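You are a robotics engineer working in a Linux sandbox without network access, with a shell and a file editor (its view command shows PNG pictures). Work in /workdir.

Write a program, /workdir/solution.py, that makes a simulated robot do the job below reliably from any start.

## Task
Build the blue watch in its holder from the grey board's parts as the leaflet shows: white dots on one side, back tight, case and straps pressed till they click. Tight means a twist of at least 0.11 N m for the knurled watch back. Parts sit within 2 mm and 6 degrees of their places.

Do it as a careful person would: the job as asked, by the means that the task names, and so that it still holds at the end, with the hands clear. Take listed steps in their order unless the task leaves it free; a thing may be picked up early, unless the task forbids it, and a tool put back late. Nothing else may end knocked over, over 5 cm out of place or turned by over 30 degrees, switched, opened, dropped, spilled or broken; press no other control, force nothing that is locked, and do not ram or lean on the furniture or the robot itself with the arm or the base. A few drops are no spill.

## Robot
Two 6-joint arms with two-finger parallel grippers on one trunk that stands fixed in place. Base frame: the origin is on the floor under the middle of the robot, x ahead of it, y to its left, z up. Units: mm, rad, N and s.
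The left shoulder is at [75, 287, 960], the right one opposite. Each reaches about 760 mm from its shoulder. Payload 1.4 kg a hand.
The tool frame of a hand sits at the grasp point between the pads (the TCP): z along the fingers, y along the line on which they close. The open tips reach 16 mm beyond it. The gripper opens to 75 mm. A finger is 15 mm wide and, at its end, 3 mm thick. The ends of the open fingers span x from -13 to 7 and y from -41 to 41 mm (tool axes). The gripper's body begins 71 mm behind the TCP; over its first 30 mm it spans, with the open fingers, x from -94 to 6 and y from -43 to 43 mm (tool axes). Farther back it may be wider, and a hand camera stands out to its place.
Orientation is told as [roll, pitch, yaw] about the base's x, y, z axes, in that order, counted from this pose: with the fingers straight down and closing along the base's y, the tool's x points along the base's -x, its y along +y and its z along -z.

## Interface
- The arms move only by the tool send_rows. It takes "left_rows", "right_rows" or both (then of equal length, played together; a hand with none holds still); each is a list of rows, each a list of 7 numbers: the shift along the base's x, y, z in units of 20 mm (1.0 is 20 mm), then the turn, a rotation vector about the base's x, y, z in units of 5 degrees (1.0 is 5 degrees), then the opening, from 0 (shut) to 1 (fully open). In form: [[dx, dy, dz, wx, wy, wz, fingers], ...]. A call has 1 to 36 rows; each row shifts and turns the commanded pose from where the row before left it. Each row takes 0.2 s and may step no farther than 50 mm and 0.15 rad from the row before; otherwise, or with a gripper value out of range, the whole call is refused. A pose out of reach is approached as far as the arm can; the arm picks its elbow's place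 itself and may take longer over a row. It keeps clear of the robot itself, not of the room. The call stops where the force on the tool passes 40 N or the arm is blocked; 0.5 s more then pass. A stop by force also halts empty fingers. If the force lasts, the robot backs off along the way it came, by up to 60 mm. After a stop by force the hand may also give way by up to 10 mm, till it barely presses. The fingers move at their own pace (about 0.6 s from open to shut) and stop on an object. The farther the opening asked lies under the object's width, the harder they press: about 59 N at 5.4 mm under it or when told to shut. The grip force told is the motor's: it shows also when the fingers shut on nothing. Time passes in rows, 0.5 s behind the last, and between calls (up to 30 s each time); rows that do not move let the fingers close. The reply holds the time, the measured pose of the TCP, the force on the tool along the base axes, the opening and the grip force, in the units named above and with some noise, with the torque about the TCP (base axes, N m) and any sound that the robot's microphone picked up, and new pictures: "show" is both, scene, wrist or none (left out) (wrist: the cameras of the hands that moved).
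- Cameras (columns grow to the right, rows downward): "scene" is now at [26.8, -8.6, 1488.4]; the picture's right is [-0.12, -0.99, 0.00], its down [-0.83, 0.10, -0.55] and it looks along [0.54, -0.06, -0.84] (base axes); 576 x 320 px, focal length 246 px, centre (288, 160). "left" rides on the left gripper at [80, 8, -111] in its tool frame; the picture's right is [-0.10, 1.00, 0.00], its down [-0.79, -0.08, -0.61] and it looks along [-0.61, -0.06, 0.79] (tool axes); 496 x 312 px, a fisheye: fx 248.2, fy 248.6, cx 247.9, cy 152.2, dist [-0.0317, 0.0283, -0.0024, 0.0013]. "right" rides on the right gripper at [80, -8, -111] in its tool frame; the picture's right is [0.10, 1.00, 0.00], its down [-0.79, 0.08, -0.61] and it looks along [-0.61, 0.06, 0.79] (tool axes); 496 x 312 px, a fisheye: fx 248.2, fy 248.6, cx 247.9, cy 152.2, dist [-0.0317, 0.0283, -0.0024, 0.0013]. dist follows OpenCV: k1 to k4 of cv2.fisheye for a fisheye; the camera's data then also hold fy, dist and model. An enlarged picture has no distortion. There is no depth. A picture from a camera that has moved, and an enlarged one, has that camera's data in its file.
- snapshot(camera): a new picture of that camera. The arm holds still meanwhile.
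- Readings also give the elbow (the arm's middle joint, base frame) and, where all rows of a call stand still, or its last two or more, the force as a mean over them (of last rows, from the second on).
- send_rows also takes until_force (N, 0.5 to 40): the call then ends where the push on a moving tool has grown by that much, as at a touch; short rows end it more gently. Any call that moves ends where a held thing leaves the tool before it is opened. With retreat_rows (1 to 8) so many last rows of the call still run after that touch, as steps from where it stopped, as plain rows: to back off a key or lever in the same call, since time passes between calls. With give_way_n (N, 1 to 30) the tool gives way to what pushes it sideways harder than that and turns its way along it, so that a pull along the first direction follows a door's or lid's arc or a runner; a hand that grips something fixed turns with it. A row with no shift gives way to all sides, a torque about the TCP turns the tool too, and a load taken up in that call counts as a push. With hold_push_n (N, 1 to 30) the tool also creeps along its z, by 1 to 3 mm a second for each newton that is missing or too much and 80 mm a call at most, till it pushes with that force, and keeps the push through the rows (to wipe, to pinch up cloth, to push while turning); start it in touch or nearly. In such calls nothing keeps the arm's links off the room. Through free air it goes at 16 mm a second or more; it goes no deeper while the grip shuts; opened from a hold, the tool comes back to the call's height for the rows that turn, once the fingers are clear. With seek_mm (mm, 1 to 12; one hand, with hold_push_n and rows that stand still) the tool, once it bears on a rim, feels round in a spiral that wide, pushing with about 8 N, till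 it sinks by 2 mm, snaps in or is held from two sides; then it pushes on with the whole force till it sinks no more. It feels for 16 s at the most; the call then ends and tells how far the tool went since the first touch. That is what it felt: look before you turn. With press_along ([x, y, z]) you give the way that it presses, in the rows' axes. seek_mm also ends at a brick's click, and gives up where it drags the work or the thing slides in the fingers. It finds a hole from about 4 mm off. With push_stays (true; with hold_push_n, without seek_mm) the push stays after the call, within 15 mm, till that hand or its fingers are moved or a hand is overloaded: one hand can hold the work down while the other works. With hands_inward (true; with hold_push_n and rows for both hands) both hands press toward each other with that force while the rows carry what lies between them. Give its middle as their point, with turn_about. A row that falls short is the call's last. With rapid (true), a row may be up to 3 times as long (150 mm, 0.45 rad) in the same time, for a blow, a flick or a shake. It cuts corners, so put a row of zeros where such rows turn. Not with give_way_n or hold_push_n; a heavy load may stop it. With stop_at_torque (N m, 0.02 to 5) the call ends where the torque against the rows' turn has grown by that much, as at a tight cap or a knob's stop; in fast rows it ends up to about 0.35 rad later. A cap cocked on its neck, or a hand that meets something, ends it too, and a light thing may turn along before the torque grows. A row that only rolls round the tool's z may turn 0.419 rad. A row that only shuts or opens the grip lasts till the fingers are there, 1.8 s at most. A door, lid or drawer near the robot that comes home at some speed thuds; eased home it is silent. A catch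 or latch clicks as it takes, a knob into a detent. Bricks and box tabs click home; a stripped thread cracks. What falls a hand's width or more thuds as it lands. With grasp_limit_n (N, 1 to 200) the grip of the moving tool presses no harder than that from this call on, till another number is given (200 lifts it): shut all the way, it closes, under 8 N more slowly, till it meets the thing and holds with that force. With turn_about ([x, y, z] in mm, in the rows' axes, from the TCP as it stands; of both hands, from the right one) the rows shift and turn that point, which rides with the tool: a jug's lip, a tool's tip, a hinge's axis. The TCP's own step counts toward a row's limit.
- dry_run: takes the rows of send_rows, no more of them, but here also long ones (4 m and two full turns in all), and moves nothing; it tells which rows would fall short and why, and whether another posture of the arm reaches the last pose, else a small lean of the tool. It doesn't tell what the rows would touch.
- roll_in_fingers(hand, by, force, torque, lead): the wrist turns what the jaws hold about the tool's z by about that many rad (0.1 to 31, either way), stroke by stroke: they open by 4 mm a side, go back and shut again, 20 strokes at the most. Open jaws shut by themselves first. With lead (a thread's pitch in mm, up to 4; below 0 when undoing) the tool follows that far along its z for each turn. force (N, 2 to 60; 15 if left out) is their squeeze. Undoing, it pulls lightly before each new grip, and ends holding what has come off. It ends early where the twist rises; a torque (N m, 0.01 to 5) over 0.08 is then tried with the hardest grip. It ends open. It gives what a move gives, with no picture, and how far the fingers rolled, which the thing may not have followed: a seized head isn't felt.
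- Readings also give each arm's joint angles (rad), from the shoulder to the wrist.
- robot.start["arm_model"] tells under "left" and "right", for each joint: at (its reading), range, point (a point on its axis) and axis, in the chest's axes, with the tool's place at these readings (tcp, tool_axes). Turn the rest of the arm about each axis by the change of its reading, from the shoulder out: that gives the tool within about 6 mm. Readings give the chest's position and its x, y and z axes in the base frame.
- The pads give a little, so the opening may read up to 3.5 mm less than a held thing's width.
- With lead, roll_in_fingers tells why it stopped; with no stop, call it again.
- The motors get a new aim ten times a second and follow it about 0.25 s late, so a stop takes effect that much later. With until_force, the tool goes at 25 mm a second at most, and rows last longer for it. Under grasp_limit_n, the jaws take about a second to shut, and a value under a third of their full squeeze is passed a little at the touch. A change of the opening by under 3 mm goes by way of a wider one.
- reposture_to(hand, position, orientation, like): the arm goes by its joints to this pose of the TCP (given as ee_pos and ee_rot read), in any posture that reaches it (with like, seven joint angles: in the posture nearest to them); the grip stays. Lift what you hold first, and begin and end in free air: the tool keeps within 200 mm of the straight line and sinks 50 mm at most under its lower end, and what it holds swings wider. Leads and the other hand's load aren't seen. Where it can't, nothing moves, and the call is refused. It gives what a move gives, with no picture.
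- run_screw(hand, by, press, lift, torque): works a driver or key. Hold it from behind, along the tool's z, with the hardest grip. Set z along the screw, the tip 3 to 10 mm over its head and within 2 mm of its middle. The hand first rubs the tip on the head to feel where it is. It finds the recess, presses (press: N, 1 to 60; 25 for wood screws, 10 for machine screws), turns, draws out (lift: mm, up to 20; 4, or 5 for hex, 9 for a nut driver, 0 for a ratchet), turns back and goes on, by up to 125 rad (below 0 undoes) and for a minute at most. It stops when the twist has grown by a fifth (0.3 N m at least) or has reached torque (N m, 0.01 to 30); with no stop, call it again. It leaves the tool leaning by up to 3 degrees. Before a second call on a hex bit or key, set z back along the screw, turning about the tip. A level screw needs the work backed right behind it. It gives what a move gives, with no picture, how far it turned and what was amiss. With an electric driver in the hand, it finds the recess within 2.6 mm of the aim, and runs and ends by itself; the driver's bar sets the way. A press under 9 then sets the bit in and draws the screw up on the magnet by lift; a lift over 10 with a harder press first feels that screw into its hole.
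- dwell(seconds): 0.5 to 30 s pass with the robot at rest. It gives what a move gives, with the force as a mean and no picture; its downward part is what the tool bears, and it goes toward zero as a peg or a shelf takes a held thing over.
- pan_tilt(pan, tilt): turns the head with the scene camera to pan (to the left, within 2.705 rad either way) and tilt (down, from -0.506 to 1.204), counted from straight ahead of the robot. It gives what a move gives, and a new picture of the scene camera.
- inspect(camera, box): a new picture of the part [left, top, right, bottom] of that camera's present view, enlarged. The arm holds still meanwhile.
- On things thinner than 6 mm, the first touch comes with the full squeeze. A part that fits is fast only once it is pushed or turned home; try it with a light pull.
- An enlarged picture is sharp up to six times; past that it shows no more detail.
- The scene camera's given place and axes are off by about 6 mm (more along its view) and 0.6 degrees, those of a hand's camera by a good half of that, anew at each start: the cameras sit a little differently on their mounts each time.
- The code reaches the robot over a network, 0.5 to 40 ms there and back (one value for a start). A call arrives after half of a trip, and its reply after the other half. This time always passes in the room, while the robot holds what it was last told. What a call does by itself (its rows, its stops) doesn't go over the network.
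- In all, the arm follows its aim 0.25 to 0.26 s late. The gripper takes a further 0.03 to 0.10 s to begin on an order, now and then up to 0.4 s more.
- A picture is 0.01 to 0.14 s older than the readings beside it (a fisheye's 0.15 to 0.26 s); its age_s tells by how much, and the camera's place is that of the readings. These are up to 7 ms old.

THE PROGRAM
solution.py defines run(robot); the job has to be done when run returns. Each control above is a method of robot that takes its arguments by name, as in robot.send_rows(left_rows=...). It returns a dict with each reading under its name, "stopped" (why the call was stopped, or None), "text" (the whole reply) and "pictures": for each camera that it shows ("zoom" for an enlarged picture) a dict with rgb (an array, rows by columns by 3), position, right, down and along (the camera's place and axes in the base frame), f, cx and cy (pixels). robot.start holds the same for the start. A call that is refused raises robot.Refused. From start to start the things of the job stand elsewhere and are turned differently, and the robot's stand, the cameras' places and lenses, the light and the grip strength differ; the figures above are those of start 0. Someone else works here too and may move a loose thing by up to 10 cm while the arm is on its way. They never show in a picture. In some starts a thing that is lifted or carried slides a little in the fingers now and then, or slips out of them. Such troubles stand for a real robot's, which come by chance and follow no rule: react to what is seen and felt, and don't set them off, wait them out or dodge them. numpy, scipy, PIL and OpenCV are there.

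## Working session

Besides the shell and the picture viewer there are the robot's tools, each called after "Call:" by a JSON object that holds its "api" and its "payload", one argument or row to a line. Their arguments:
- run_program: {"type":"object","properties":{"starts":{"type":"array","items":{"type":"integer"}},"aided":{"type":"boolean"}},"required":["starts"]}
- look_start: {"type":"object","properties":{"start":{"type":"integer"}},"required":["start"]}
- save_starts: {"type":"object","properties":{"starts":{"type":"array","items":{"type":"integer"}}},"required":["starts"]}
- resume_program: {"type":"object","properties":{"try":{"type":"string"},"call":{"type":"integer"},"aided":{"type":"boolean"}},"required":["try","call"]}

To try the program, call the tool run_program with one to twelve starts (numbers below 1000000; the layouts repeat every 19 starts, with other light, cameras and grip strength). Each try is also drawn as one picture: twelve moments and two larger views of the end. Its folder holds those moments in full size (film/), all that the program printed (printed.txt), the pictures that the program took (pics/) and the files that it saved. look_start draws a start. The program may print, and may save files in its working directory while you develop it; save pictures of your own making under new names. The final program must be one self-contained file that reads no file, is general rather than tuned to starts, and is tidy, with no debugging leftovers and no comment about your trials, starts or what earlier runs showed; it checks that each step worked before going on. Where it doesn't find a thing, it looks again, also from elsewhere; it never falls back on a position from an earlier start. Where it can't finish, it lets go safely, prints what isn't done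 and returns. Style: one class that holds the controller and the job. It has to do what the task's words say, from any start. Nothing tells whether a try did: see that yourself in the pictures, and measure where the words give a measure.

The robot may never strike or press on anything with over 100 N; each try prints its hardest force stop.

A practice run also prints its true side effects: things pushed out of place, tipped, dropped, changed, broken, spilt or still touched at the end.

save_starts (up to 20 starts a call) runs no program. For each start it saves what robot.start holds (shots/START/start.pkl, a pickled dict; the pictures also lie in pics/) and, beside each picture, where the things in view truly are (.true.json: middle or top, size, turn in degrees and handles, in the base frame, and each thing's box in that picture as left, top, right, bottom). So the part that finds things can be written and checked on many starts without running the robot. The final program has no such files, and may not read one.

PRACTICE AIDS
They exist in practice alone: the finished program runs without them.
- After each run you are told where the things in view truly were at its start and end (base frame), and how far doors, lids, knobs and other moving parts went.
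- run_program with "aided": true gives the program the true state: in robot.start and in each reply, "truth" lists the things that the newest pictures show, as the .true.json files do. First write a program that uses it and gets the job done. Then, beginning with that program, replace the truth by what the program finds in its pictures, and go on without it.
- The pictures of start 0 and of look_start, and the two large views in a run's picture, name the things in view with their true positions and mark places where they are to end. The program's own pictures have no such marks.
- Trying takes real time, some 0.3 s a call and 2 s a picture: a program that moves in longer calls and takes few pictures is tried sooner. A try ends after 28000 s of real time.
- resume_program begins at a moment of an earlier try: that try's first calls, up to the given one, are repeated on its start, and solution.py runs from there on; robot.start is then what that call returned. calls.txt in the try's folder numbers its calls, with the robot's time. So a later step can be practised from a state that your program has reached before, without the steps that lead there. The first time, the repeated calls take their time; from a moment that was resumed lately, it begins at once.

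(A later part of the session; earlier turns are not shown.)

```bash
cd /workdir && sed -n 250,500p src/d_job.py
```

```text
    def hand_view(self, hand, centre, radius, masked=True):
        """A hand camera's enlarged picture of a ball around a point."""
        whole, tool = self.robot.start['pictures'][hand], self.tool(hand)
        camera = tool @ self.mounts[hand]
        size = np.array(whole['rgb'].shape[1::-1])
        ray = apply(inv(camera), np.array([centre], float))[0]
        aside = ray[:2] / norm(ray[:2]) * np.arctan2(norm(ray[:2]), ray[2])
        extent = np.clip(2 * whole['f'] * np.arctan(radius / norm(ray)), size[0] / 6, size[1])
        corner = np.clip(np.array([whole['cx'], whole['cy']]) + whole['f'] * aside - extent / 2, 0, size - extent)
        picture = self.call('inspect', camera=hand, box=np.r_[corner, corner + extent].tolist())['pictures']['zoom']
        view = make_view(picture, camera, 5)
        if masked:
            mask_fingers(view, tool, self.reply[hand + '_width'])
        return view

    def seat(self, name):
        """Where a part belongs: the bezel and the case in the holder, the others on the case as it lies."""
        return self.places['holder'] @ (np.eye(4) if name == 'bezel' else self.case_shift) @ PARTS[name].seat

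    def things(self, without=()):
        """The shapes and poses of all that lies on the table or in the holder."""
        poses = {**self.places, **{name: self.seat(name) for name in self.built}}
        return [(SHAPES[name], where) for name, where in poses.items() if name not in without]

    def hiding(self, where, *names):
        """The parts, other than the named ones, that may hide a thing at a pose."""
        others = [(thing, place) for thing, place in self.things((*names, 'board', 'leaflet', 'holder'))
                  if norm(place[:2, 3] - where[:2, 3]) < 150]
        if self.held and self.held.name not in names:
            others.append((SHAPES[self.held.name], self.tool(self.held.hand) @ self.held.pose))
        return others

    def survey(self):
        """Finds the holder, the board and the leaflet with the scene camera."""
        for hand in HANDS:
            self.park(hand)
        for pan, tilt, width in ((0, 1.05, 330), (0, 0.95, 420), (0.4, 1.0, 420), (-0.4, 1.0, 420)):
            self.scene_picture = self.call('pan_tilt', pan=pan, tilt=tilt)['pictures']['scene']
            centre = apply(pose(yaw=np.degrees(pan)), np.array([[520, 0, TABLE]]))[0]
            views = [self.scene_view(centre, width)]
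            found = {}
            for name, foot in FEET.items():
                guesses = [pose(centre + (0, 0, foot), yaw) for yaw in range(0, 360, 6)]
                rough = levelled(search(views, SHAPES[name], guesses, (200, 400), LYING_FLAT, tries=4)[0])
                close = [self.scene_view(rough[:3, 3], SHAPES[name].high[0] + 80)]
                found[name] = better(*(search(close, SHAPES[name], [rough @ pose(yaw=yaw)], 6, LYING_FLAT, tries=1)
                                       for yaw in (0, 180)))
            if min(score for _, score in found.values()) > 1.4:
                self.places.update({name: levelled(where) for name, (where, _) in found.items()})
                holder = self.places['holder'][:3, 3]
                guesses = [pose(holder + (90, 90, 0), yaw, -54) for yaw in spread(24, 4)]
                self.places['leaflet'] = search(views, SHAPES['leaflet'], guesses, (100, 200), (10, 10, 0.3, 2, 2, 10))[0]
                self.edge = self.edge or holder[0] - TABLE_IN_FRONT
                return
        raise RuntimeError('the holder and the board are not to be seen')

    def ground(self, place):
        """The height of what lies under a place: the table, the board or the holder's plate."""
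        for name in FEET:
            plate, (x, y, _) = SHAPES[name].solids[0], apply(inv(self.places[name]), np.array([place], float))[0]
            if abs(x) < plate.high[0] and abs(y) < plate.high[1]:
                return TABLE + FEET[name] + plate.high[2]
        return TABLE

    def register(self, hand, name, view, reach, turn=0):
        """Corrects an arm's reckoned pose by its camera's view of the holder or the board; tells if it saw it."""
        known = self.places[name]
        leans = spread(turn / 2, 4) if turn > 6 else [0]
        guesses = [known @ pose((0, 0, z), yaw, pitch, roll)
                   for z in spread(reach / 4, 5) for yaw in spread(turn, 2.5) for pitch in leans for roll in leans]
        where, score = search([view], SHAPES[name], guesses, reach, (reach,) * 3 + (turn + 1,) * 3, self.hiding(known), 2 + int(turn / 2))
        if score > 1.3:
            self.correct(hand, known @ inv(where))
            view.camera = known @ inv(where) @ view.camera
        return score > 1.3

    def overlook(self, hand):
        """Brings a hand's camera high over the holder or the board."""
        centre = self.places[HANDS[hand]][:3, 3]
        yaw = -60 if hand == 'left' else np.degrees(np.arctan2(*(centre - ARM_BASE[hand])[1::-1]))
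        self.travel(hand, pose(centre + (0, 0, 120), yaw) @ pose((-45, 0, 0), pitch=-20) @ DOWN)

    def calibrate(self, hand):
        """Learns where a hand's camera sits against its fingers, and where the arm truly is."""
        self.errors[hand], self.openings[hand] = NO_ERROR, 45.0
        self.overlook(hand)
        for aside in (30, -60, 30):
            tool = self.tool(hand)
            view = self.hand_view(hand, apply(tool, np.array([[0, 0, 2]]))[0], 42, masked=False)
            shift, score = finger_shift(view, tool, self.reply[hand + '_width'])
            if score > 0.55:
                self.mounts[hand] = pose(shift) @ self.mounts[hand]
                break
            self.travel(hand, pose((0, aside, 0)) @ tool)
        else:
            raise RuntimeError(f'the {hand} fingers are not to be seen')
        for turn in (5, 9, 12):
            if self.register(hand, HANDS[hand], self.hand_view(hand, self.places[HANDS[hand]][:3, 3], 190), 40, turn):
                return self.park(hand)
        raise RuntimeError(f'the {hand} camera does not find the {HANDS[hand]}')

    def table_views(self):
        """Pictures of the table with their middles: first from the scene camera, then from each hand."""
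        board = self.places['board'][:3, 3]
        for aside in (0, 300, -250):
            yield self.scene_view(board + (0, aside, 0), 192), board + (0, aside, 0)
        for hand, name in HANDS.items():
            self.overlook(hand)
            view = self.hand_view(hand, self.places[name][:3, 3], 250)
            self.park(hand)
            yield view, np.r_[board[0], self.places[name][1, 3], TABLE]

    def spot_near(self, name, view, guess, reach):
        """Notes a part's pose if a picture shows it lying near a guess."""
        where, score = search([view], SHAPES[name], [guess], reach, LYING_FLAT, tries=1)
        if score > SHAPES[name].sure - 0.25:
            self.places[name] = levelled(where)

    def spot_on_rests(self):
        """Notes the parts that lie on their rests on the board, and forgets where the others were."""
        view = self.scene_view(self.places['board'][:3, 3], 192)
        for name, spec in PARTS.items():
            self.places.pop(name, None)
            if spec.home is not None and name not in self.built:
                self.spot_near(name, view, self.places['board'] @ spec.home, 8)

    def spot(self, name):
        """Looks for a part anywhere on the table in front of the board's far edge."""
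        thing, best = SHAPES[name], (None, 0.0)
        for view, middle in self.table_views():
            for other, place in self.things(('board', 'leaflet', 'holder')):
                if other.paints[0][1] == thing.paints[0][1]:
                    mask(view, place, other.edges[:, :3])
            guesses = [pose(middle + (-10, 0, 3), yaw) for yaw in (range(0, 360, 10) if thing.turns else [0])]
            where, score = search([view], thing, guesses, (155, 290), LYING_FLAT, tries=5)
            ray = where[:3, 3] - view.camera[:3, 3]
            best = better(best, (pose(ray * (self.ground(where[:3, 3]) - where[2, 3]) / ray[2]) @ levelled(where), score))
            if score > thing.sure:
                break
        if best[1] > 1.0:
            self.places[name] = best[0]

    def see(self, hand, name, reach):
        """Measures a lying part with a hand's camera. One that lies flat also tells the arm where it is."""
        thing, known = SHAPES[name], self.places[name]
        others = self.hiding(known, name)
        views = [self.hand_view(hand, apply(known, (thing.low + thing.high)[None] / 2)[0], thing.size / 2 + reach + 5)]
        yaws = spread(0.6 * reach, 5) if thing.turns else [0]
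        guesses = [known @ pose((0, 0, z), yaw) for z in spread(reach / 3, 3) for yaw in yaws]
        where, score = search(views, thing, guesses, reach, (5, 5, 5, 3, 3, 5), others)
        if score < 1.65:
            guesses = [levelled(known) @ pose((0, 0, z), yaw, pitch, roll) for z in (-6, 0, 6) for yaw in yaws
                       for pitch in spread(12, 12) for roll in spread(12, 12)]
            where, score = better((where, score), search(views, thing, guesses, reach, (5, 5, 5, 8, 8, 5), others, 6))
        if score < 1.15:
            raise RuntimeError(f'the {name} is not where it was')
        if tilt_of(where) < 3.5:
            shift = pose(np.clip((known - where)[:3, 3], -ARM_DOUBT, ARM_DOUBT))
            self.correct(hand, shift)
            where = shift @ levelled(where)
        self.places[name] = where

    def see_held(self, view):
        """Measures the pose of the held part in the fingers; tells if it saw it."""
        thing, tool = SHAPES[self.held.name], self.tool(self.held.hand)
        known = tool @ self.held.pose
        where, score = search([view], thing, [known], 2.5, (2, 2, 2, 2, 2, 2), tries=1)
        if score < 1.3:
            pivot = tool @ pose((0, 0, 14))
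            guesses = [pivot @ pose((0, 0, z), pitch=lean) @ inv(pivot) @ known for z in spread(4, 2) for lean in spread(20, 5)]
            where, score = better((where, score), search([view], thing, guesses, 10, (3, 3, 3, 4, 4, 4)))
        if score > 0.9:
            self.held.pose = inv(tool) @ where
        return score > 0.9

    def see_watch(self, name, reach):
        """Looks at a part's seat, and measures the holder, the case in it and a held part in that one picture."""
        centre = (self.seat(name) + self.seat('case'))[:3, 3] / 2
        if self.held:
            centre[2] = (self.tool('left') @ self.held.pose)[2, 3] - 4
        view = self.hand_view('left', centre, 62)
        if not self.register('left', 'holder', view, reach):
            raise RuntimeError('the holder is not where it was')
        if self.held and not self.see_held(view):
            raise RuntimeError(f'the {name} does not sit in the fingers as it should')
        if 'case' in self.built and name != 'case':
            self.see_case(view, closed='strap' in name)
        return view

    def see_case(self, view, closed):
        """Measures how the case lies in the holder, where it has some play."""
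        seat = self.places['holder'] @ PARTS['case'].seat
        thing, left_out = (SHAPES['closed case'], ('case', 'back')) if closed else (SHAPES['case'], ('case',))
        where, score = search([view], thing, [seat], 3 if closed else 2, (1, 1, 0.2, 0.15, 0.15, 1), self.hiding(seat, *left_out), 1)
        if score < 0.7 and self.reply['left_width'] > 45:
            raise RuntimeError('the case has left its seat')
        self.note_case(where)

    def note_case(self, where):
        shift = inv(self.places['holder']) @ where
        self.case_shift = pose((*shift[:2, 3], 0), yaw_of(shift))

    # ---- planning

    def strain(self, hand, tools):
        """A cost for each tool pose that grows toward the end of the arm's reach and of the wrist's range."""
        cost = 0
        for height in (0, 30):
            q, spare = inverse(hand, raised(tools, height), self.errors[hand])
            room = (WRIST_LIMITS - np.abs(q[..., 3:])).min(-1)
            cost = np.maximum(cost, np.where((spare < RESERVE) | (room < 0.05), np.inf,
                                             6 * ramp(spare, 35, RESERVE) ** 2 + 4 * ramp(room, 0.3, 0.05) ** 2))
        return cost

    def clearance(self, points, without):
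        """For each set of points, the least distance to the things."""
        least = np.full(points.shape[:-2], np.inf)
        for thing, where in self.things(without):
            local = apply(inv(where), points)
            near = (np.maximum(thing.low - local, local - thing.high).max(-1) < 30).any(-1)
            least[near] = np.minimum(least[near], distance(thing.solids, local[near]).min(-1))
        return least

    def crowding(self, name, tools):
        """A cost for how near the open hand comes to other things on its way down to each pose."""
        points = apply(tools, hand_points(PARTS[name].width + SPARE)) + (0, 0, 3)
        return (30 * ramp(self.clearance(points, (name,)), 2, -3) + 2 * ramp(self.clearance(points + (0, 0, 8), (name,)), 9, 2)
                + 10 * ramp(self.clearance(points[:, -len(HAND_BODY):], ()), 25, 0))

    def at_seat(self, name, turns):
        """Poses of the left tool on a seated part, turned against the holder by some angles, and their costs."""
        ways = lattice(np.array(turns) - yaw_of(PARTS[name].seat), range(0, -26, -5))
        tools = np.array([grasp(name, PARTS[name].grip, *way) for way in ways])
        return tools, (ways[:, 1] / 20) ** 2 + self.strain('left', self.seat(name) @ tools)

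    def grasps(self, hand, name):
        """The ways in which a hand can hold a part, as poses of the tool on it, and their costs."""
        spec = PARTS[name]
        if hand == 'right':
            ways = lattice(spec.turns, range(-35, 26, 5))
            return np.array([grasp(name, spec.middle, *way) for way in ways]), (ways[:, 1] / 20) ** 2
        tools, cost = self.at_seat(name, [-90])
        turns = [0] if SHAPES[name].turns else spec.turns
        return np.vstack([pose(yaw=turn) @ tools for turn in turns]), np.tile(cost, len(turns))

    def relays(self, name):
        """Free poses for a part on the table, and what it costs to get it from each into the left hand."""
        rows = lattice(self.edge + np.array([22, 30, 45, 65, 90]), [self.places['board'][1, 3] - 210, *spread(180, 20)],
                       range(0, 360, 15))
        spots = np.array([pose((x, y, TABLE), yaw) for x, y, yaw in rows]) @ pose((0, -PARTS[name].middle, 0))
```

```bash
cd /workdir && cat src/c_vision.py
```

```text
# ------------------------------------------------------------------------------------ vision

def ramp(value, low, high):
    return np.clip((value - low) / (high - low), 0, 1)


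def camera_pose(picture):
    matrix = np.eye(4)
    matrix[:3, :3] = Rotation.from_matrix(np.c_[picture['right'], picture['down'], picture['along']]).as_matrix()
    matrix[:3, 3] = picture['position']
    return matrix


def make_view(picture, camera, gloom):
    """An enlarged picture with the pose of its camera. Gloom is the brightness under which colours fade."""
    image = picture['rgb'].astype(np.float32)
    return SimpleNamespace(image=image, smooth=cv2.GaussianBlur(image, (0, 0), 0.7), camera=camera, f=picture['f'],
                           centre=np.array([picture['cx'], picture['cy']]) - 0.5,
                           clear=np.ones(image.shape[:2], np.uint8), gloom=gloom, maps={})


def project(view, points):
    """The pixels of points that are given in the camera's frame."""
    return view.centre + view.f * points[..., :2] / np.maximum(points[..., 2:], 1)


def pixels_per_mm(view, where):
    return view.f / norm(where[:3, 3] - view.camera[:3, 3])


def colour_map(image, colour, gloom):
    """How well each pixel shows a colour, from 0 to 1."""
    r, g, b = cv2.split(image)
    top, bottom = np.maximum(np.maximum(r, g), b), np.minimum(np.minimum(r, g), b)
    if colour == 'blue':
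        return ramp((b - r) / (b + r + gloom), 0.15, 0.35)
    if colour == 'orange':
        lit = ramp((r - g) / (r + g + 15), 0.18, 0.26) * ramp(r - g, 40, 70)
        return np.maximum(lit, ramp((r - g) / (r + g + gloom), 0.3, 0.38))
    if colour == 'yellow':
        depth, hue = (g - b) / (g + b + gloom), g / (r + 1)
        faint = ramp(depth, 0.1, 0.22) * ramp(hue, 0.68, 0.76) * ramp(g, 40, 80)
        return np.maximum(faint, ramp(depth, 0.42, 0.55) * ramp(hue, 0.5, 0.6))
    if colour == 'amber':
        return ramp((r - b) / (r + b + gloom), 0.2, 0.4) * ramp(g / (r + 1), 0.5, 0.6)
    if colour == 'pale':
        return ramp(bottom / (top + 1), 0.45, 0.6) * ramp(top / gloom, 3.3, 5.3)
    if colour == 'black':
        return 1 - ramp(top, 40, 70)
    return ramp(1 - top / (cv2.dilate(top, np.ones((7, 7))) + 1), 0.05, 0.3)


def feature_map(view, kind, blur):
    """A colour map, or for 'edges' each pixel's edge direction as a vector of twice its angle."""
    blur = max(0.7, round(blur * 2) / 2)
    if (kind, blur) not in view.maps:
        if kind == 'edges':
            image = cv2.GaussianBlur(view.image, (0, 0), blur) * (blur / 8)
            gx, gy = cv2.Sobel(image, -1, 1, 0), cv2.Sobel(image, -1, 0, 1)
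            xx, xy, yy = (gx * gx).sum(2), (gx * gy).sum(2), (gy * gy).sum(2)
            found = np.dstack([xx - yy, 2 * xy]) * (view.clear / (xx + yy + 0.6 * view.gloom))[..., None]
        else:
            found = cv2.GaussianBlur(colour_map(view.smooth, kind, view.gloom) * view.clear, (0, 0), blur)
        view.maps[kind, blur] = found
    return view.maps[kind, blur]


def unhidden(view, thing, where, points, others):
    """Which of a thing's points neither it nor the other things hide."""
    seen = ~shadowed(thing.solids, (inv(where) @ view.camera)[:3, 3], points, -0.08)
    for other, place in others:
        seen &= ~shadowed(other.solids, (inv(place) @ view.camera)[:3, 3], apply(inv(place) @ where, points), 0.3)
    return seen


def in_picture(view, pixels):
    height, width = view.clear.shape
    column, row = np.round(pixels).astype(int).T
    inside = (column > 4) & (column < width - 5) & (row > 4) & (row < height - 5)
    return inside & (view.clear[np.clip(row, 0, height - 1), np.clip(column, 0, width - 1)] > 0)


def edge_pixels(view, to_camera, edges):
    """The pixels of edge points and the edges' normals there."""
    pixels = project(view, apply(to_camera, edges[:, :3]))
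    way = project(view, apply(to_camera, edges[:, :3] + 0.1 * edges[:, 3:])) - pixels
    return pixels, way[:, ::-1] * (-1, 1) / (norm(way, axis=1, keepdims=True) + 1e-9)


def scan(view, thing, where, shifts, grain, others=()):
    """Scores a thing at a pose under many shifts: up to 1 for its edges and 1 for its colours.

    Under small shifts only the points in the picture count, otherwise all that face the camera.
    """
    to_camera = inv(view.camera) @ where
    moves = (shifts @ view.camera[:3, :3]).T.astype(np.float32)
    blur = 0.4 * grain * pixels_per_mm(view, where)

    def counted(points):
        seen = unhidden(view, thing, where, points, others)
        return seen & in_picture(view, project(view, apply(to_camera, points))) if shifts.max() < 16 else seen

    def sample(kind, points):
        x, y, z = apply(to_camera, points).T.astype(np.float32)[:, :, None] + moves[:, None]
        z = np.float32(view.f) / np.maximum(z, 1)
        column, row = view.centre.astype(np.float32)
        return cv2.remap(feature_map(view, kind, blur), x * z + column, y * z + row, cv2.INTER_LINEAR)

    scores = np.zeros(len(shifts))
    edges = thing.edges[counted(thing.edges[:, :3])]
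    edges = edges if len(shifts) == 1 else thinned(edges, 200 if len(shifts) < 3000 else 100)
    if len(edges) > 15:
        x, y = edge_pixels(view, to_camera, edges)[1].T.astype(np.float32)
        found = sample('edges', edges[:, :3])
        scores += ((x * x - y * y) @ found[..., 0] + 2 * x * y @ found[..., 1]) / len(edges)
    for weight, colour, points in thing.paints:
        points = points[counted(points)]
        if weight and len(points):
            scores += weight * sample(colour, points).mean(0)
    return scores


def nearest_edges(view, pixels, normals, window):
    """How far along each normal the likeliest edge lies, and a weight for its strength."""
    steps = np.arange(-window - 2.0, window + 3)
    profile = 0
    for aside in (-1.5, 0, 1.5):
        at = (pixels + aside * normals[:, ::-1] * (1, -1))[:, None] + steps[:, None] * normals[:, None]
        profile += cv2.remap(view.smooth, at.astype(np.float32), None, cv2.INTER_LINEAR, borderMode=cv2.BORDER_REPLICATE)
    slope = norm(profile[:, 2:] - profile[:, :-2], axis=2) / 3
    before, peak, after, steps = slope[:, :-2], slope[:, 1:-1], slope[:, 2:], steps[2:-2]
    weight = ((peak >= before) & (peak > after) & (peak > 4)) * peak / (peak + 15)
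    best = np.arange(len(pixels)), (weight * np.exp(-0.5 * (steps / (0.8 * window)) ** 2)).argmax(1)
    fraction = 0.5 * (before - after)[best] / np.minimum((before - 2 * peak + after)[best], -1e-6)
    return steps[best[1]] + np.clip(fraction, -0.5, 0.5), weight[best]


def edge_misses(view, where, edges, window):
    """A row for each edge point in the picture: how its pixel moves with the pose, its miss, strength and scale."""
    to_camera, window = inv(view.camera) @ where, max(2, int(window * pixels_per_mm(view, where)))
    pixels, normals = edge_pixels(view, to_camera, edges)
    seen = in_picture(view, pixels)
    if seen.sum() < 15:
        return np.zeros((0, 9))
    points, pixels, normals = edges[seen, :3], pixels[seen], normals[seen]
    slopes = np.stack([((project(view, apply(to_camera, points + step)) - pixels) * normals).sum(1) * 100
                       for step in np.eye(3) / 100], 1)
    miss, strength = nearest_edges(view, pixels, normals, window)
    return np.c_[slopes, np.cross(points, slopes), miss, strength, np.full(len(miss), max(0.35 * window, 0.7))]


def fit(views, thing, where, doubt, others, windows):
    """Moves a pose onto the pictures' edges. Doubt is how far it may be off: 3 lengths, 3 angles in degrees."""
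    prior = np.diag(1 / (np.array(doubt) * ([1] * 3 + [np.pi / 180] * 3)) ** 2)
    total = np.zeros(6)
    for window in windows:
        visible = [thing.edges[unhidden(view, thing, where, thing.edges[:, :3], others)] for view in views]
        for _ in range(2):
            rows = np.vstack([edge_misses(view, where, edges, window) for view, edges in zip(views, visible)])
            slopes, (miss, strength, scale), change = rows[:, :6], rows[:, 6:].T, np.zeros(6)
            for _ in range(6):
                weights = 0.5 * strength / (1 + ((miss - slopes @ change) / scale) ** 2) ** 2
                change = np.linalg.solve(slopes.T * weights @ slopes + prior, slopes.T * weights @ miss - prior @ total)
            where, total = where @ from_twist(change), total + change
    return where


def agreement(views, thing, where, others=()):
    return np.mean([scan(view, thing, where, np.zeros((1, 3)), 0.5, others)[0] for view in views])


def better(*findings):
    return max(findings, key=lambda finding: finding[1])


def search(views, thing, guesses, reach, doubt, others=(), tries=3, window=1.5):
    """The best pose within reach of the guesses, which differ in turn or height, and its score.

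    Window is how far from its place in a guess an edge is looked for.
    """
    reach = np.broadcast_to(reach, 2)
    grain = max(np.sqrt(reach.prod()) / 80, min(reach.min() / 20, thing.size / 25), 0.5 / pixels_per_mm(views[0], guesses[0]), 0.4)
    shifts = lattice(spread(reach[0], grain), spread(reach[1], grain), [0])
    if reach.min() > 40:
        nearby = SimpleNamespace(solids=[], edges=thing.edges[:0],
                                 paints=[(1, thing.paints[0][1], lattice(spread(18, 6), spread(18, 6), [4]))])
        shifts = shifts[scan(views[0], nearby, guesses[0], shifts, grain) > 0.03]
        if len(shifts) < 2:
            return guesses[0], 0.0
    scores = np.array([sum(scan(view, thing, guess, shifts, grain, others) for view in views) for guess in guesses])
    best = guesses[0], 0.0
    for _ in range(tries):
        index, shift = np.unravel_index(scores.argmax(), scores.shape)
        where = pose(shifts[shift]) @ guesses[index]
        alike = [norm(guess[:3, :3] - where[:3, :3]) < 0.8 and abs(guess[2, 3] - where[2, 3]) < 1.9 for guess in guesses]
        scores[np.ix_(alike, norm(shifts - shifts[shift], axis=1) < thing.size / 8)] = -np.inf
        where = fit(views, thing, where, doubt, others, [w for w in (2.5 * grain, 1.5 * grain, grain) if w > 1.5])
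        where = fit(views, thing, where, doubt, others, [w for w in (1.5, 1.0, 0.6, 0.4, 0.3) if w <= window])
        best = better(best, (where, agreement(views, thing, where, others)))
    return best


def joined(view, things):
    """The edges that some things show in a picture, as one thing in the frame of the first."""
    rows = []
    for thing, where in things:
        others = [other for other in things if other[0] is not thing]
        edges, frame = thing.edges[unhidden(view, thing, where, thing.edges[:, :3], others)], inv(things[0][1]) @ where
        rows.append(np.c_[apply(frame, edges[:, :3]), edges[:, 3:] @ frame[:3, :3].T])
    return SimpleNamespace(solids=[], edges=np.vstack(rows), paints=[], size=things[0][0].size)


def finger_shift(view, tool, width):
    """By how much, in tool axes, the camera sits off its assumed place, and the share of outline found."""
    edges = np.vstack([along_lines(list(zip(line, line[1:])), 1.0) for line in on_fingers(FINGER_OUTLINE, width)])
    fingers = SimpleNamespace(solids=[], edges=edges, paints=[])
    shifts = lattice(*[spread(10.5, 0.75)] * 3) @ tool[:3, :3].T
    where = pose(shifts[scan(view, fingers, tool, shifts, 1.0).argmax()]) @ tool
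    where = fit([view], fingers, where, (3, 3, 3, 0.01, 0.01, 0.01), (), (1.0, 0.6, 0.4, 0.4))
    return (inv(where) @ tool)[:3, 3], agreement([view], fingers, where)


def mask(view, where, points):
    """Leaves out of a picture what some points of a thing enclose."""
    pixels = project(view, apply(inv(view.camera) @ where, points.reshape(-1, 3)))
    cv2.fillConvexPoly(view.clear, cv2.convexHull(np.clip(np.round(pixels), -9999, 9999).astype(np.int32)), 0)


def mask_fingers(view, tool, width):
    for sections in on_fingers(FINGER_SECTIONS, width):
        mask(view, tool, sections[:2])
        mask(view, tool, sections[1:])
    view.clear = cv2.erode(view.clear, np.ones((7, 7), np.uint8))
```

```bash
cd /workdir && cat src/a_geometry.py | head -150; cat t37.py; cat vz.py; cat s.sh f.sh; ls runs | tail -15
```

```text
"""Builds the blue watch in its holder.

The scene camera finds the things roughly. The right hand brings each part to a spot that both
arms reach, and the left hand puts it into the holder. All fine work is steered by fitting the
known outlines of holder, parts and fingers to enlarged pictures of the hand cameras.
Lengths are in mm. Poses are 4 x 4 matrices; a thing's frame sits in the middle of its underside.
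"""
from types import SimpleNamespace

import cv2
import numpy as np
from numpy.linalg import inv, norm
from scipy.optimize import least_squares
from scipy.spatial.transform import Rotation


# ---------------------------------------------------------------------------------- geometry

def pose(place=(0, 0, 0), yaw=0.0, pitch=0.0, roll=0.0):
    """A pose from a place and angles in degrees."""
    matrix = np.eye(4)
    matrix[:3, :3] = Rotation.from_euler('xyz', [roll, pitch, yaw], degrees=True).as_matrix()
    matrix[:3, 3] = place
    return matrix


def from_twist(twist):
    matrix = np.eye(4)
    matrix[:3, :3] = Rotation.from_rotvec(twist[3:]).as_matrix()
    matrix[:3, 3] = twist[:3]
    return matrix


def difference(goal, start):
    """The shift and the rotation vector, in base axes, that lead from one pose to another."""
    turn = Rotation.from_matrix(goal[:3, :3] @ start[:3, :3].T).as_rotvec()
    return np.r_[goal[:3, 3] - start[:3, 3], turn]


def apply(matrix, points):
    return points @ np.swapaxes(matrix[..., :3, :3], -1, -2) + matrix[..., None, :3, 3]


def raised(matrix, height):
    return pose((0, 0, height)) @ matrix


def yaw_of(matrix):
    return np.degrees(np.arctan2(matrix[1, 0], matrix[0, 0]))


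def tilt_of(matrix):
    return np.degrees(np.arccos(np.clip(matrix[2, 2], -1, 1)))


def levelled(matrix):
    return pose(matrix[:3, 3], yaw_of(matrix))


def lattice(*axes):
    return np.stack(np.meshgrid(*axes, indexing='ij'), -1).reshape(-1, len(axes)).astype(float)


def spread(reach, step):
    """Evenly spaced values from -reach to reach, zero among them."""
    count = int(round(reach / step))
    return np.arange(-count, count + 1) * step


# -------------------------------------------------------------------------------- kinematics

DOWN = pose(pitch=180)                      # the tool with its fingers straight down
ARM_BASE = {'left': np.array([60.0, 300, 960]), 'right': np.array([60.0, -300, 960])}
SHOULDER, UPPER_ARM, FOREARM, ELBOW_BEND, WRIST = 20.0, 264.0, 252.2, 0.241, 74.0
WRIST_TO_TCP = np.array([44.0, 0, 166.4])
WRIST_LIMITS = np.array([1.536, 1.536, 2.059])

NO_ERROR = np.zeros(6)                      # how an arm stands off its readings: a shift, and offsets of the wrist joints


def forward(hand, q, error=NO_ERROR):
    """The tool's pose for the joints (azimuth, shoulder, elbow, wrist pitch, roll and yaw)."""
    q = q + np.r_[0, 0, 0, error[3:]]
    pitch, forearm = q[1] + q[2] + q[3] - np.pi, q[1] + q[2] - ELBOW_BEND
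    out = SHOULDER + UPPER_ARM * np.sin(q[1]) + FOREARM * np.sin(forearm) - WRIST * np.sin(pitch)
    up = UPPER_ARM * np.cos(q[1]) + FOREARM * np.cos(forearm) - WRIST * np.cos(pitch)
    wrist = from_twist(np.r_[out, 0, up, Rotation.from_euler('YXZ', [pitch, q[4], q[5]]).as_rotvec()])
    return pose(ARM_BASE[hand] + error[:3], np.degrees(q[0])) @ wrist @ DOWN @ pose(WRIST_TO_TCP)


def inverse(hand, tools, error=NO_ERROR, reserve=0.0):
    """The joints for one or many tool poses, and by how much the arm could stretch farther.

    The joints leave the arm at least a reserve to stretch, even if they then fall short.
    """
    axes = tools[..., :3, :3]
    x, y, z = np.moveaxis(tools[..., :3, 3] - axes @ WRIST_TO_TCP - ARM_BASE[hand] - error[:3], -1, 0)
    azimuth = np.arctan2(y, x)
    cos, sin = np.cos(azimuth)[..., None], np.sin(azimuth)[..., None]
    axes = axes @ DOWN[:3, :3]
    ahead, across = cos * axes[..., 0, :] + sin * axes[..., 1, :], cos * axes[..., 1, :] - sin * axes[..., 0, :]
    pitch = np.arctan2(ahead[..., 2], axes[..., 2, 2])
    roll, yaw = -np.arcsin(across[..., 2]), np.arctan2(across[..., 0], across[..., 1])
    out, up = np.hypot(x, y) - SHOULDER + WRIST * np.sin(pitch), z + WRIST * np.cos(pitch)
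    spare = UPPER_ARM + FOREARM - np.hypot(out, up)
    span = UPPER_ARM + FOREARM - np.maximum(spare, reserve)
    bend = np.arccos(np.clip((span ** 2 - UPPER_ARM ** 2 - FOREARM ** 2) / (2 * UPPER_ARM * FOREARM), -1, 1))
    shoulder = np.arctan2(out, up) - np.arctan2(FOREARM * np.sin(bend), UPPER_ARM + FOREARM * np.cos(bend))
    elbow = bend + ELBOW_BEND
    q = np.stack([azimuth, shoulder, elbow, pitch + np.pi - shoulder - elbow, roll, yaw], -1)
    return q - np.r_[0, 0, 0, error[3:]], spare

src=open('t35.py').read().split("if __name__")[0]
src=src.replace("things=[(SHAPES['holder'],known),(SHAPES['closed case'],known@pose(shift)@SEATS['closed case'])]","things=[(SHAPES['holder'],known),(SHAPES['bezel'],known@pose((0,0,13.44))),(SHAPES['case'],known@pose(shift+(0,0,15.15))),(SHAPES['back'],known@pose(shift+(0,0,24.71)))]")
src=src.replace("close(v,outline(v,things,known,48),known,H['reach'],oth,variant)","real(v,things,known,H['reach'],oth,variant)")
exec(src)
def real(v,things,known,reach,oth,variant):
    W=joined(v,things)
    if 'cut' in variant: W=outline(v,things,known,48)
    if reach>5: return search([v],W,[raised(known,z) for z in spread(3,1)],reach,(2,2,1,.5,.5,.5),oth,4,1.0 if 'wide' in variant else .6)
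    return search([v],W,[known],reach,(2,2,.15,.2,.2,.5),oth,1,.6)
for variant in sys.argv[1:]:
    with mp.Pool() as p: print('==',variant,''.join(p.map(run,[(d,variant) for d in sorted(glob.glob('runs/040_start*'))])))
"""usage: vz.py run n [x0 y0 x1 y1 scale] : raw (gamma) and overlay side by side"""
from devv import *
def load(run, n):
    d = pickle.load(open(f'/workdir/runs/{run}/v/{n:03}.pkl', 'rb'))
    v = make_view(dict(rgb=d['image'], f=d['f'], cx=d['centre'][0] + .5, cy=d['centre'][1] + .5), d['rec'][-1]['camera'], 5 if d['image'].shape[0] == 496 else 15); v.clear = d['clear']
    return v, d['rec']
def big(view, items, box, sc, gamma=.55, others=()):
    x0, y0, x1, y1 = box
    im = np.clip(255 * (view.image / 255.)**gamma, 0, 255).astype('u1')[y0:y1, x0:x1]
    im = cv2.resize(im, None, fx=sc, fy=sc, interpolation=cv2.INTER_CUBIC)
    for k, (thing, where) in enumerate(items):
        e = thing.edges[unhidden(view, thing, where, thing.edges[:, :3], [o for j, o in enumerate(items) if j != k] + list(others))]
        uv = project(view, apply(inv(view.camera) @ where, e[:, :3]))
        for u in uv[in_picture(view, uv)]: cv2.circle(im, tuple(np.round(((u - (x0, y0) + .5) * sc - .5) * 16).astype(int)), 10, [(0, 255, 0), (255, 0, 255), (0, 255, 255), (255, 255, 0)][k % 4], -1, cv2.LINE_AA, 4)
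    return im
if __name__ == '__main__':
    run, n = sys.argv[1], int(sys.argv[2]); a = sys.argv[3:]
    v, rec = load(run, n)
    box = [int(x) for x in a[:4]] if a else [0, 0, v.image.shape[1], v.image.shape[0]]; sc = float(a[4]) if a else 1.4
    last = {r['name']: (SHAPES[r['name']], v.camera @ inv(r['camera']) @ r['where']) for r in rec}
    cv2.imwrite('/tmp/m.png', np.hstack([big(v, [], box, sc), big(v, list(last.values()), box, sc)])[:, :, ::-1])
#!/bin/bash
# s.sh run [from-regex] [n lines] : compact log
grep -vE 'search|shot|plan |  fingers|errors|^calibrate|^survey|moved in|TRUTH|settle|  seen|^mount' runs/$1/dev.txt | awk -v p="${2:-.}" '$0~p{f=1} f' | head -${3:-60} | sed -E 's/ +/ /g; s/stopped: //; s/\[ /[/g' | cut -c1-${4:-190}
#!/bin/bash
# f.sh run from-regex n : full log
awk -v p="$2" '$0~p{f=1} f' runs/$1/dev.txt | grep -vE "${4:-xxxx}" | head -${3:-40} | sed -E 's/ +/ /g; s/stopped: //; s/\[ /[/g' | cut -c1-190
039_start16
039_start3
039_start6
040_start10
040_start11
040_start12
040_start13
040_start15
040_start16
040_start17
040_start18
040_start3
040_start6
040_start7
040_start9
```

```bash
cd /workdir && sed -n 1,200p src/b_shapes.py
```

```text
# ------------------------------------------------------------------------------------ shapes

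def box(x, y, z, edges='tbv', colour=None):
    """A block over three ranges. Its edges that show: t(op), b(ottom), v(ertical)."""
    low, high = np.sort(np.array([x, y, z], float), 1).T
    return SimpleNamespace(radius=None, low=low, high=high, edges=edges, colour=colour)


def tube(radius, z, bore=0.0, at=(0, 0), edges='tbi', colour=None):
    """An upright cylinder. Its circles that show: t(op), b(ottom), i and j (the bore's top and bottom)."""
    at = np.array(at, float)
    return SimpleNamespace(radius=radius, bore=bore, at=at, low=np.r_[at - radius, z[0]],
                           high=np.r_[at + radius, z[1]], edges=edges, colour=colour)


def distance(solids, points):
    """How far points lie outside a group of solids; below zero inside."""
    nearest = np.full(points.shape[:-1], np.inf)
    for solid in solids:
        gaps = np.maximum(solid.low - points, points - solid.high)
        if solid.radius:
            gaps[..., 0] = norm(points[..., :2] - solid.at, axis=-1) - solid.radius
            gaps[..., 1] = solid.bore - solid.radius - gaps[..., 0] if solid.bore else -np.inf
        nearest = np.minimum(nearest, norm(np.maximum(gaps, 0), axis=-1) + np.minimum(gaps.max(-1), 0))
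    return nearest


def shadowed(solids, eye, points, margin):
    """Which points the solids, grown by a margin, hide from the eye."""
    rays = eye - points + 1e-9
    hidden = np.zeros(len(points), bool)
    for solid in solids:
        if solid.high[2] - solid.low[2] < 0.3:
            continue
        a, b = (solid.low - margin - points) / rays, (solid.high + margin - points) / rays
        enter, leave = np.maximum(np.minimum(a, b).max(1), 0), np.minimum(np.maximum(a, b).min(1), 1)
        hit = leave > enter
        if solid.radius:
            start, way = points[:, :2] - solid.at, rays[:, :2]
            closest = np.clip(-(start * way).sum(1) / (way * way).sum(1), enter, leave)
            r0, r1, r2 = (norm(start + t[:, None] * way, axis=1) for t in (closest, enter, leave))
            hit &= (r0 < solid.radius + margin) & (np.maximum(r1, r2) > solid.bore - margin)
        hidden |= hit
    return hidden


def along_lines(lines, step):
    """Points along pairs of ends, each followed by its direction."""
    rows = [np.zeros((0, 6))]
    for a, b in np.array(lines, float):
        count = max(1, int(norm(b - a) / step))
        share = (np.arange(count)[:, None] + 0.5) / count
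        rows.append(np.c_[a + share * (b - a), np.tile((b - a) / norm(b - a), (count, 1))])
    return np.vstack(rows)


def edge_points(solid, step):
    (x0, y0, z0), (x1, y1, z1) = solid.low, solid.high
    if solid.radius:
        circles = dict(t=(solid.radius, z1), b=(solid.radius, z0), i=(solid.bore, z1), j=(solid.bore, z0))
        rows = [np.zeros((0, 6))]
        for r, z in (circles[edge] for edge in solid.edges if circles[edge][0]):
            a = np.linspace(0, 2 * np.pi, max(16, int(2 * np.pi * r / step)), endpoint=False)
            rows.append(np.c_[solid.at + r * np.c_[np.cos(a), np.sin(a)], a * 0 + z, -np.sin(a), np.cos(a), a * 0])
        return np.vstack(rows)
    corners = [(x0, y0), (x1, y0), (x1, y1), (x0, y1)]
    lines = []
    for a, b in zip(corners, corners[1:] + corners[:1]):
        kinds = dict(t=(a + (z1,), b + (z1,)), b=(a + (z0,), b + (z0,)), v=(a + (z0,), a + (z1,)))
        lines += [kinds[edge] for edge in solid.edges]
    return along_lines(lines, step)


def thinned(rows, count):
    return rows[np.unique(np.linspace(0, len(rows) - 1, count).astype(int))] if len(rows) else rows


def shape(colour, solids, step=1.0, marks=(), contrast=0.5, turns=True):
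    """A rigid thing with the points at which it shows edges and colours.

    Each of its paints is a weight, a colour and points. Its own colour counts for it on its top
    faces and, by the given contrast, against it on the ground around it. Marks tell its ends apart.
    Sure is the score at which it cannot be mistaken; a pale thing is mistaken more easily.
    """
    low, high = np.min([s.low for s in solids], 0), np.max([s.high for s in solids], 0)
    border = 0.1 * (high - low)[:2].min()
    spots = lattice(*(np.linspace(a - 2 * border, b + 2 * border, 67) for a, b in zip(low[:2], high[:2])), [0])
    gap, coloured = np.full(len(spots), np.inf), np.zeros(len(spots), bool)
    for solid in sorted(solids, key=lambda s: s.high[2]):
        outside = distance([solid], np.c_[spots[:, :2], np.full(len(spots), solid.high[2])])
        coloured[outside <= 0], spots[outside <= 0, 2] = solid.colour is None, solid.high[2]
        gap = np.minimum(gap, outside)
    around = (gap > border) & (gap < 2 * border)
    paints = [(1.0, colour, thinned(spots[coloured], 61)), (-contrast, colour, thinned(spots[around], 41))]
    paints += [(weight, name, np.array([place], float)) for weight, name, place in marks]
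    return SimpleNamespace(solids=solids, edges=np.vstack([edge_points(s, step) for s in solids]), paints=paints,
                           low=low, high=high, size=(high - low)[:2].max(), turns=turns, sure=1.65 if colour == 'pale' else 1.35)


def strap(length, extras, marks):
    """A strap's frame sits in its slot, and it runs along -y."""
    return shape('blue', [box((-9.95, 9.95), (-5.85, 6.05), (0, 4.4)), box((-9.34, 9.34), (-length, -6.6), (0, 3), 't'),
                          box((-5.22, 5.22), (-2.2, 2.2), (4.4, 4.41), 't', 'other')] + extras, marks=marks)


def knurled_back(z, colour=None):
    return [tube(18, (z, z + 2.4), edges='', colour=colour), tube(20.68, (z + 2.56, z + 6.09), edges='tb', colour=colour),
            tube(19.52, (z + 6.09, z + 7), edges='t', colour=colour), tube(12.95, (z + 7, z + 7.01), edges='t', colour=colour)]


ENDS = (-1, 1)
CORNERS = [(x, y) for x in ENDS for y in ENDS]
HOLES = np.arange(7) * 7 - 85.95
CASE = [tube(20.17, (4.19, 11.86), 18.57), tube(19.4, (0, 4.19), 18.57, edges=''),
        tube(18.57, (0, 1.32), 13.09, edges='i'), tube(13.09, (0, 1.22), edges='', colour='other'),
        tube(2.01, (9.54, 9.56), at=(0, -22.62), edges='t', colour='other'),
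        *(box((-9.92, 9.92), (19.3 * y, 25.39 * y), (5.23, 9.54)) for y in ENDS),
        *(box((-7.95, 7.95), (25.39 * y, 35.38 * y), (4.45, 5.97)) for y in ENDS),
        *(box((-4.6, 4.6), (30.56 * y, 33.58 * y), (5.97, 10.43), 't', 'other') for y in ENDS)]
SHAPES = {
    'holder': shape('pale', [
        box((-34.63, 34.63), (-124, 124), (-1.7, 10.3), 't'), tube(27.03, (10.3, 13.44), edges='t'),
        tube(4.94, (10.3, 10.4), 3.56, (-22.1, -60.25), 'ti', 'other'),
        *(tube(2.93, (13.44, 15.7), at=(17.21 * x, 17.21 * y), edges='b') for x, y in CORNERS),
        *(tube(1.75, (15.7, 17.03), at=(17.21 * x, 17.21 * y), edges='t') for x, y in CORNERS),
        *(tube(1.6, (13.44, 24.2), at=(11.9 * x, 22.7 * y), edges='') for x, y in CORNERS),
        *(box((-5.98, 5.98), (23.5 * y, 35.38 * y), (10.3, 19.17), 'tv') for y in ENDS),
        *(box((-5.43, 5.43), (40 * y, 119.4 * y), (10.3, 21.2)) for y in ENDS)], 1.5,
        [(0.1, 'dark', (-22.1 + 3 * x, -60.25 + 3 * y, 10.3)) for x, y in CORNERS]),
    'board': shape('pale', [
        box((-95, 95), (-125, 125), (0, 6), 't'), box((-93, -84), (28, 123), (6, 6.1), 't'),
        tube(12.5, (6, 14), at=(55.7, 0), edges='tb', colour='other')], 2.5, [(0.3, 'black', (55.7, 0, 14))]),
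    'leaflet': shape('pale', [box((0, 325), (-210, 210), (-1, 0), 't')], 8.0),
    'bezel': shape('orange', [tube(21.02, (0.2, 4.94), 19.67), tube(19.67, (0, 0.7), 15.43, edges='i'),
                              tube(15.43, (0, 0.6), edges='', colour='other')], turns=False),
    'case': shape('blue', CASE, marks=[(0.15, 'pale', (0, -22.62, 9.6)), (-0.15, 'pale', (0, 22.62, 9.6))]),
    'display': shape('pale', [
        tube(17.52, (2.3, 3.3), edges='t'), tube(16, (0, 2.3), edges=''),
        box((-5.46, 7.92), (-13.09, 7.42), (3.3, 7.89), 't'), box((-6.36, 8.58), (7.42, 13.71), (3.3, 7.89), 't', 'other'),
        tube(3.8, (3.3, 7.69), at=(-10.77, -0.95), edges='t', colour='other'),
        *(tube(0.9, (3.3, 3.32), at=pad, edges='t', colour='other') for pad in ((-13, 5.66), (-7.67, 7.32)))],
        marks=[(0.1, 'amber', (x, 10.5, 7.9)) for x in (-3, 1, 5)], contrast=0.0),
    'ring': shape('yellow', [tube(17.54, (0, 4.25), 15.93, edges='tbij')], turns=False),
    'back': shape('pale', knurled_back(0), contrast=0.0, turns=False),
    'closed case': shape('blue', CASE + knurled_back(9.56, 'other')),
    'buckle strap': strap(61.53, [tube(1.95, (3, 3.02), at=(0, -10.07), edges='t', colour='other'),
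                                  box((-11.02, 11.02), (-74.26, -61.53), (0, 3.05), 't', 'other')],
                          [(0.15, 'pale', (0, -10.07, 3)), (-0.3, 'blue', (0, -70, 3))]),
    'holed strap': strap(99.64, [tube(1.21, (3, 3.02), at=(0, y), edges='t', colour='other') for y in HOLES],
                         [(0.08, 'dark', (0, y, 3)) for y in HOLES] + [(0.2, 'dark', (0, 0, 4.4))]),
}

# One finger's outline as its camera sees it, and three sections through the finger, in tool axes
# with y counted from the pad.
FINGER_OUTLINE = np.array([(7, 15.8, -31.2), (6.8, 7.66, -11.3), (6.7, 2.97, 15.2), (6.5, 1.75, 16.6),
                           (6, 0, 16), (-4.8, 0, 15.85), (-26.8, 0, -11)])
FINGER_SECTIONS = np.array([[(x, y, z) for x in (back, 6.5) for y in (0, thickness)]
                            for back, thickness, z in ((-4.8, 3, 16), (-27, 7.7, -11), (-76, 32, -71))])


def on_fingers(points, width):
    """Points of one finger, mirrored onto both at this opening."""
    points = points + (0, width / 2, 0)
    return np.stack([points * (1, -1, 1), points])
```

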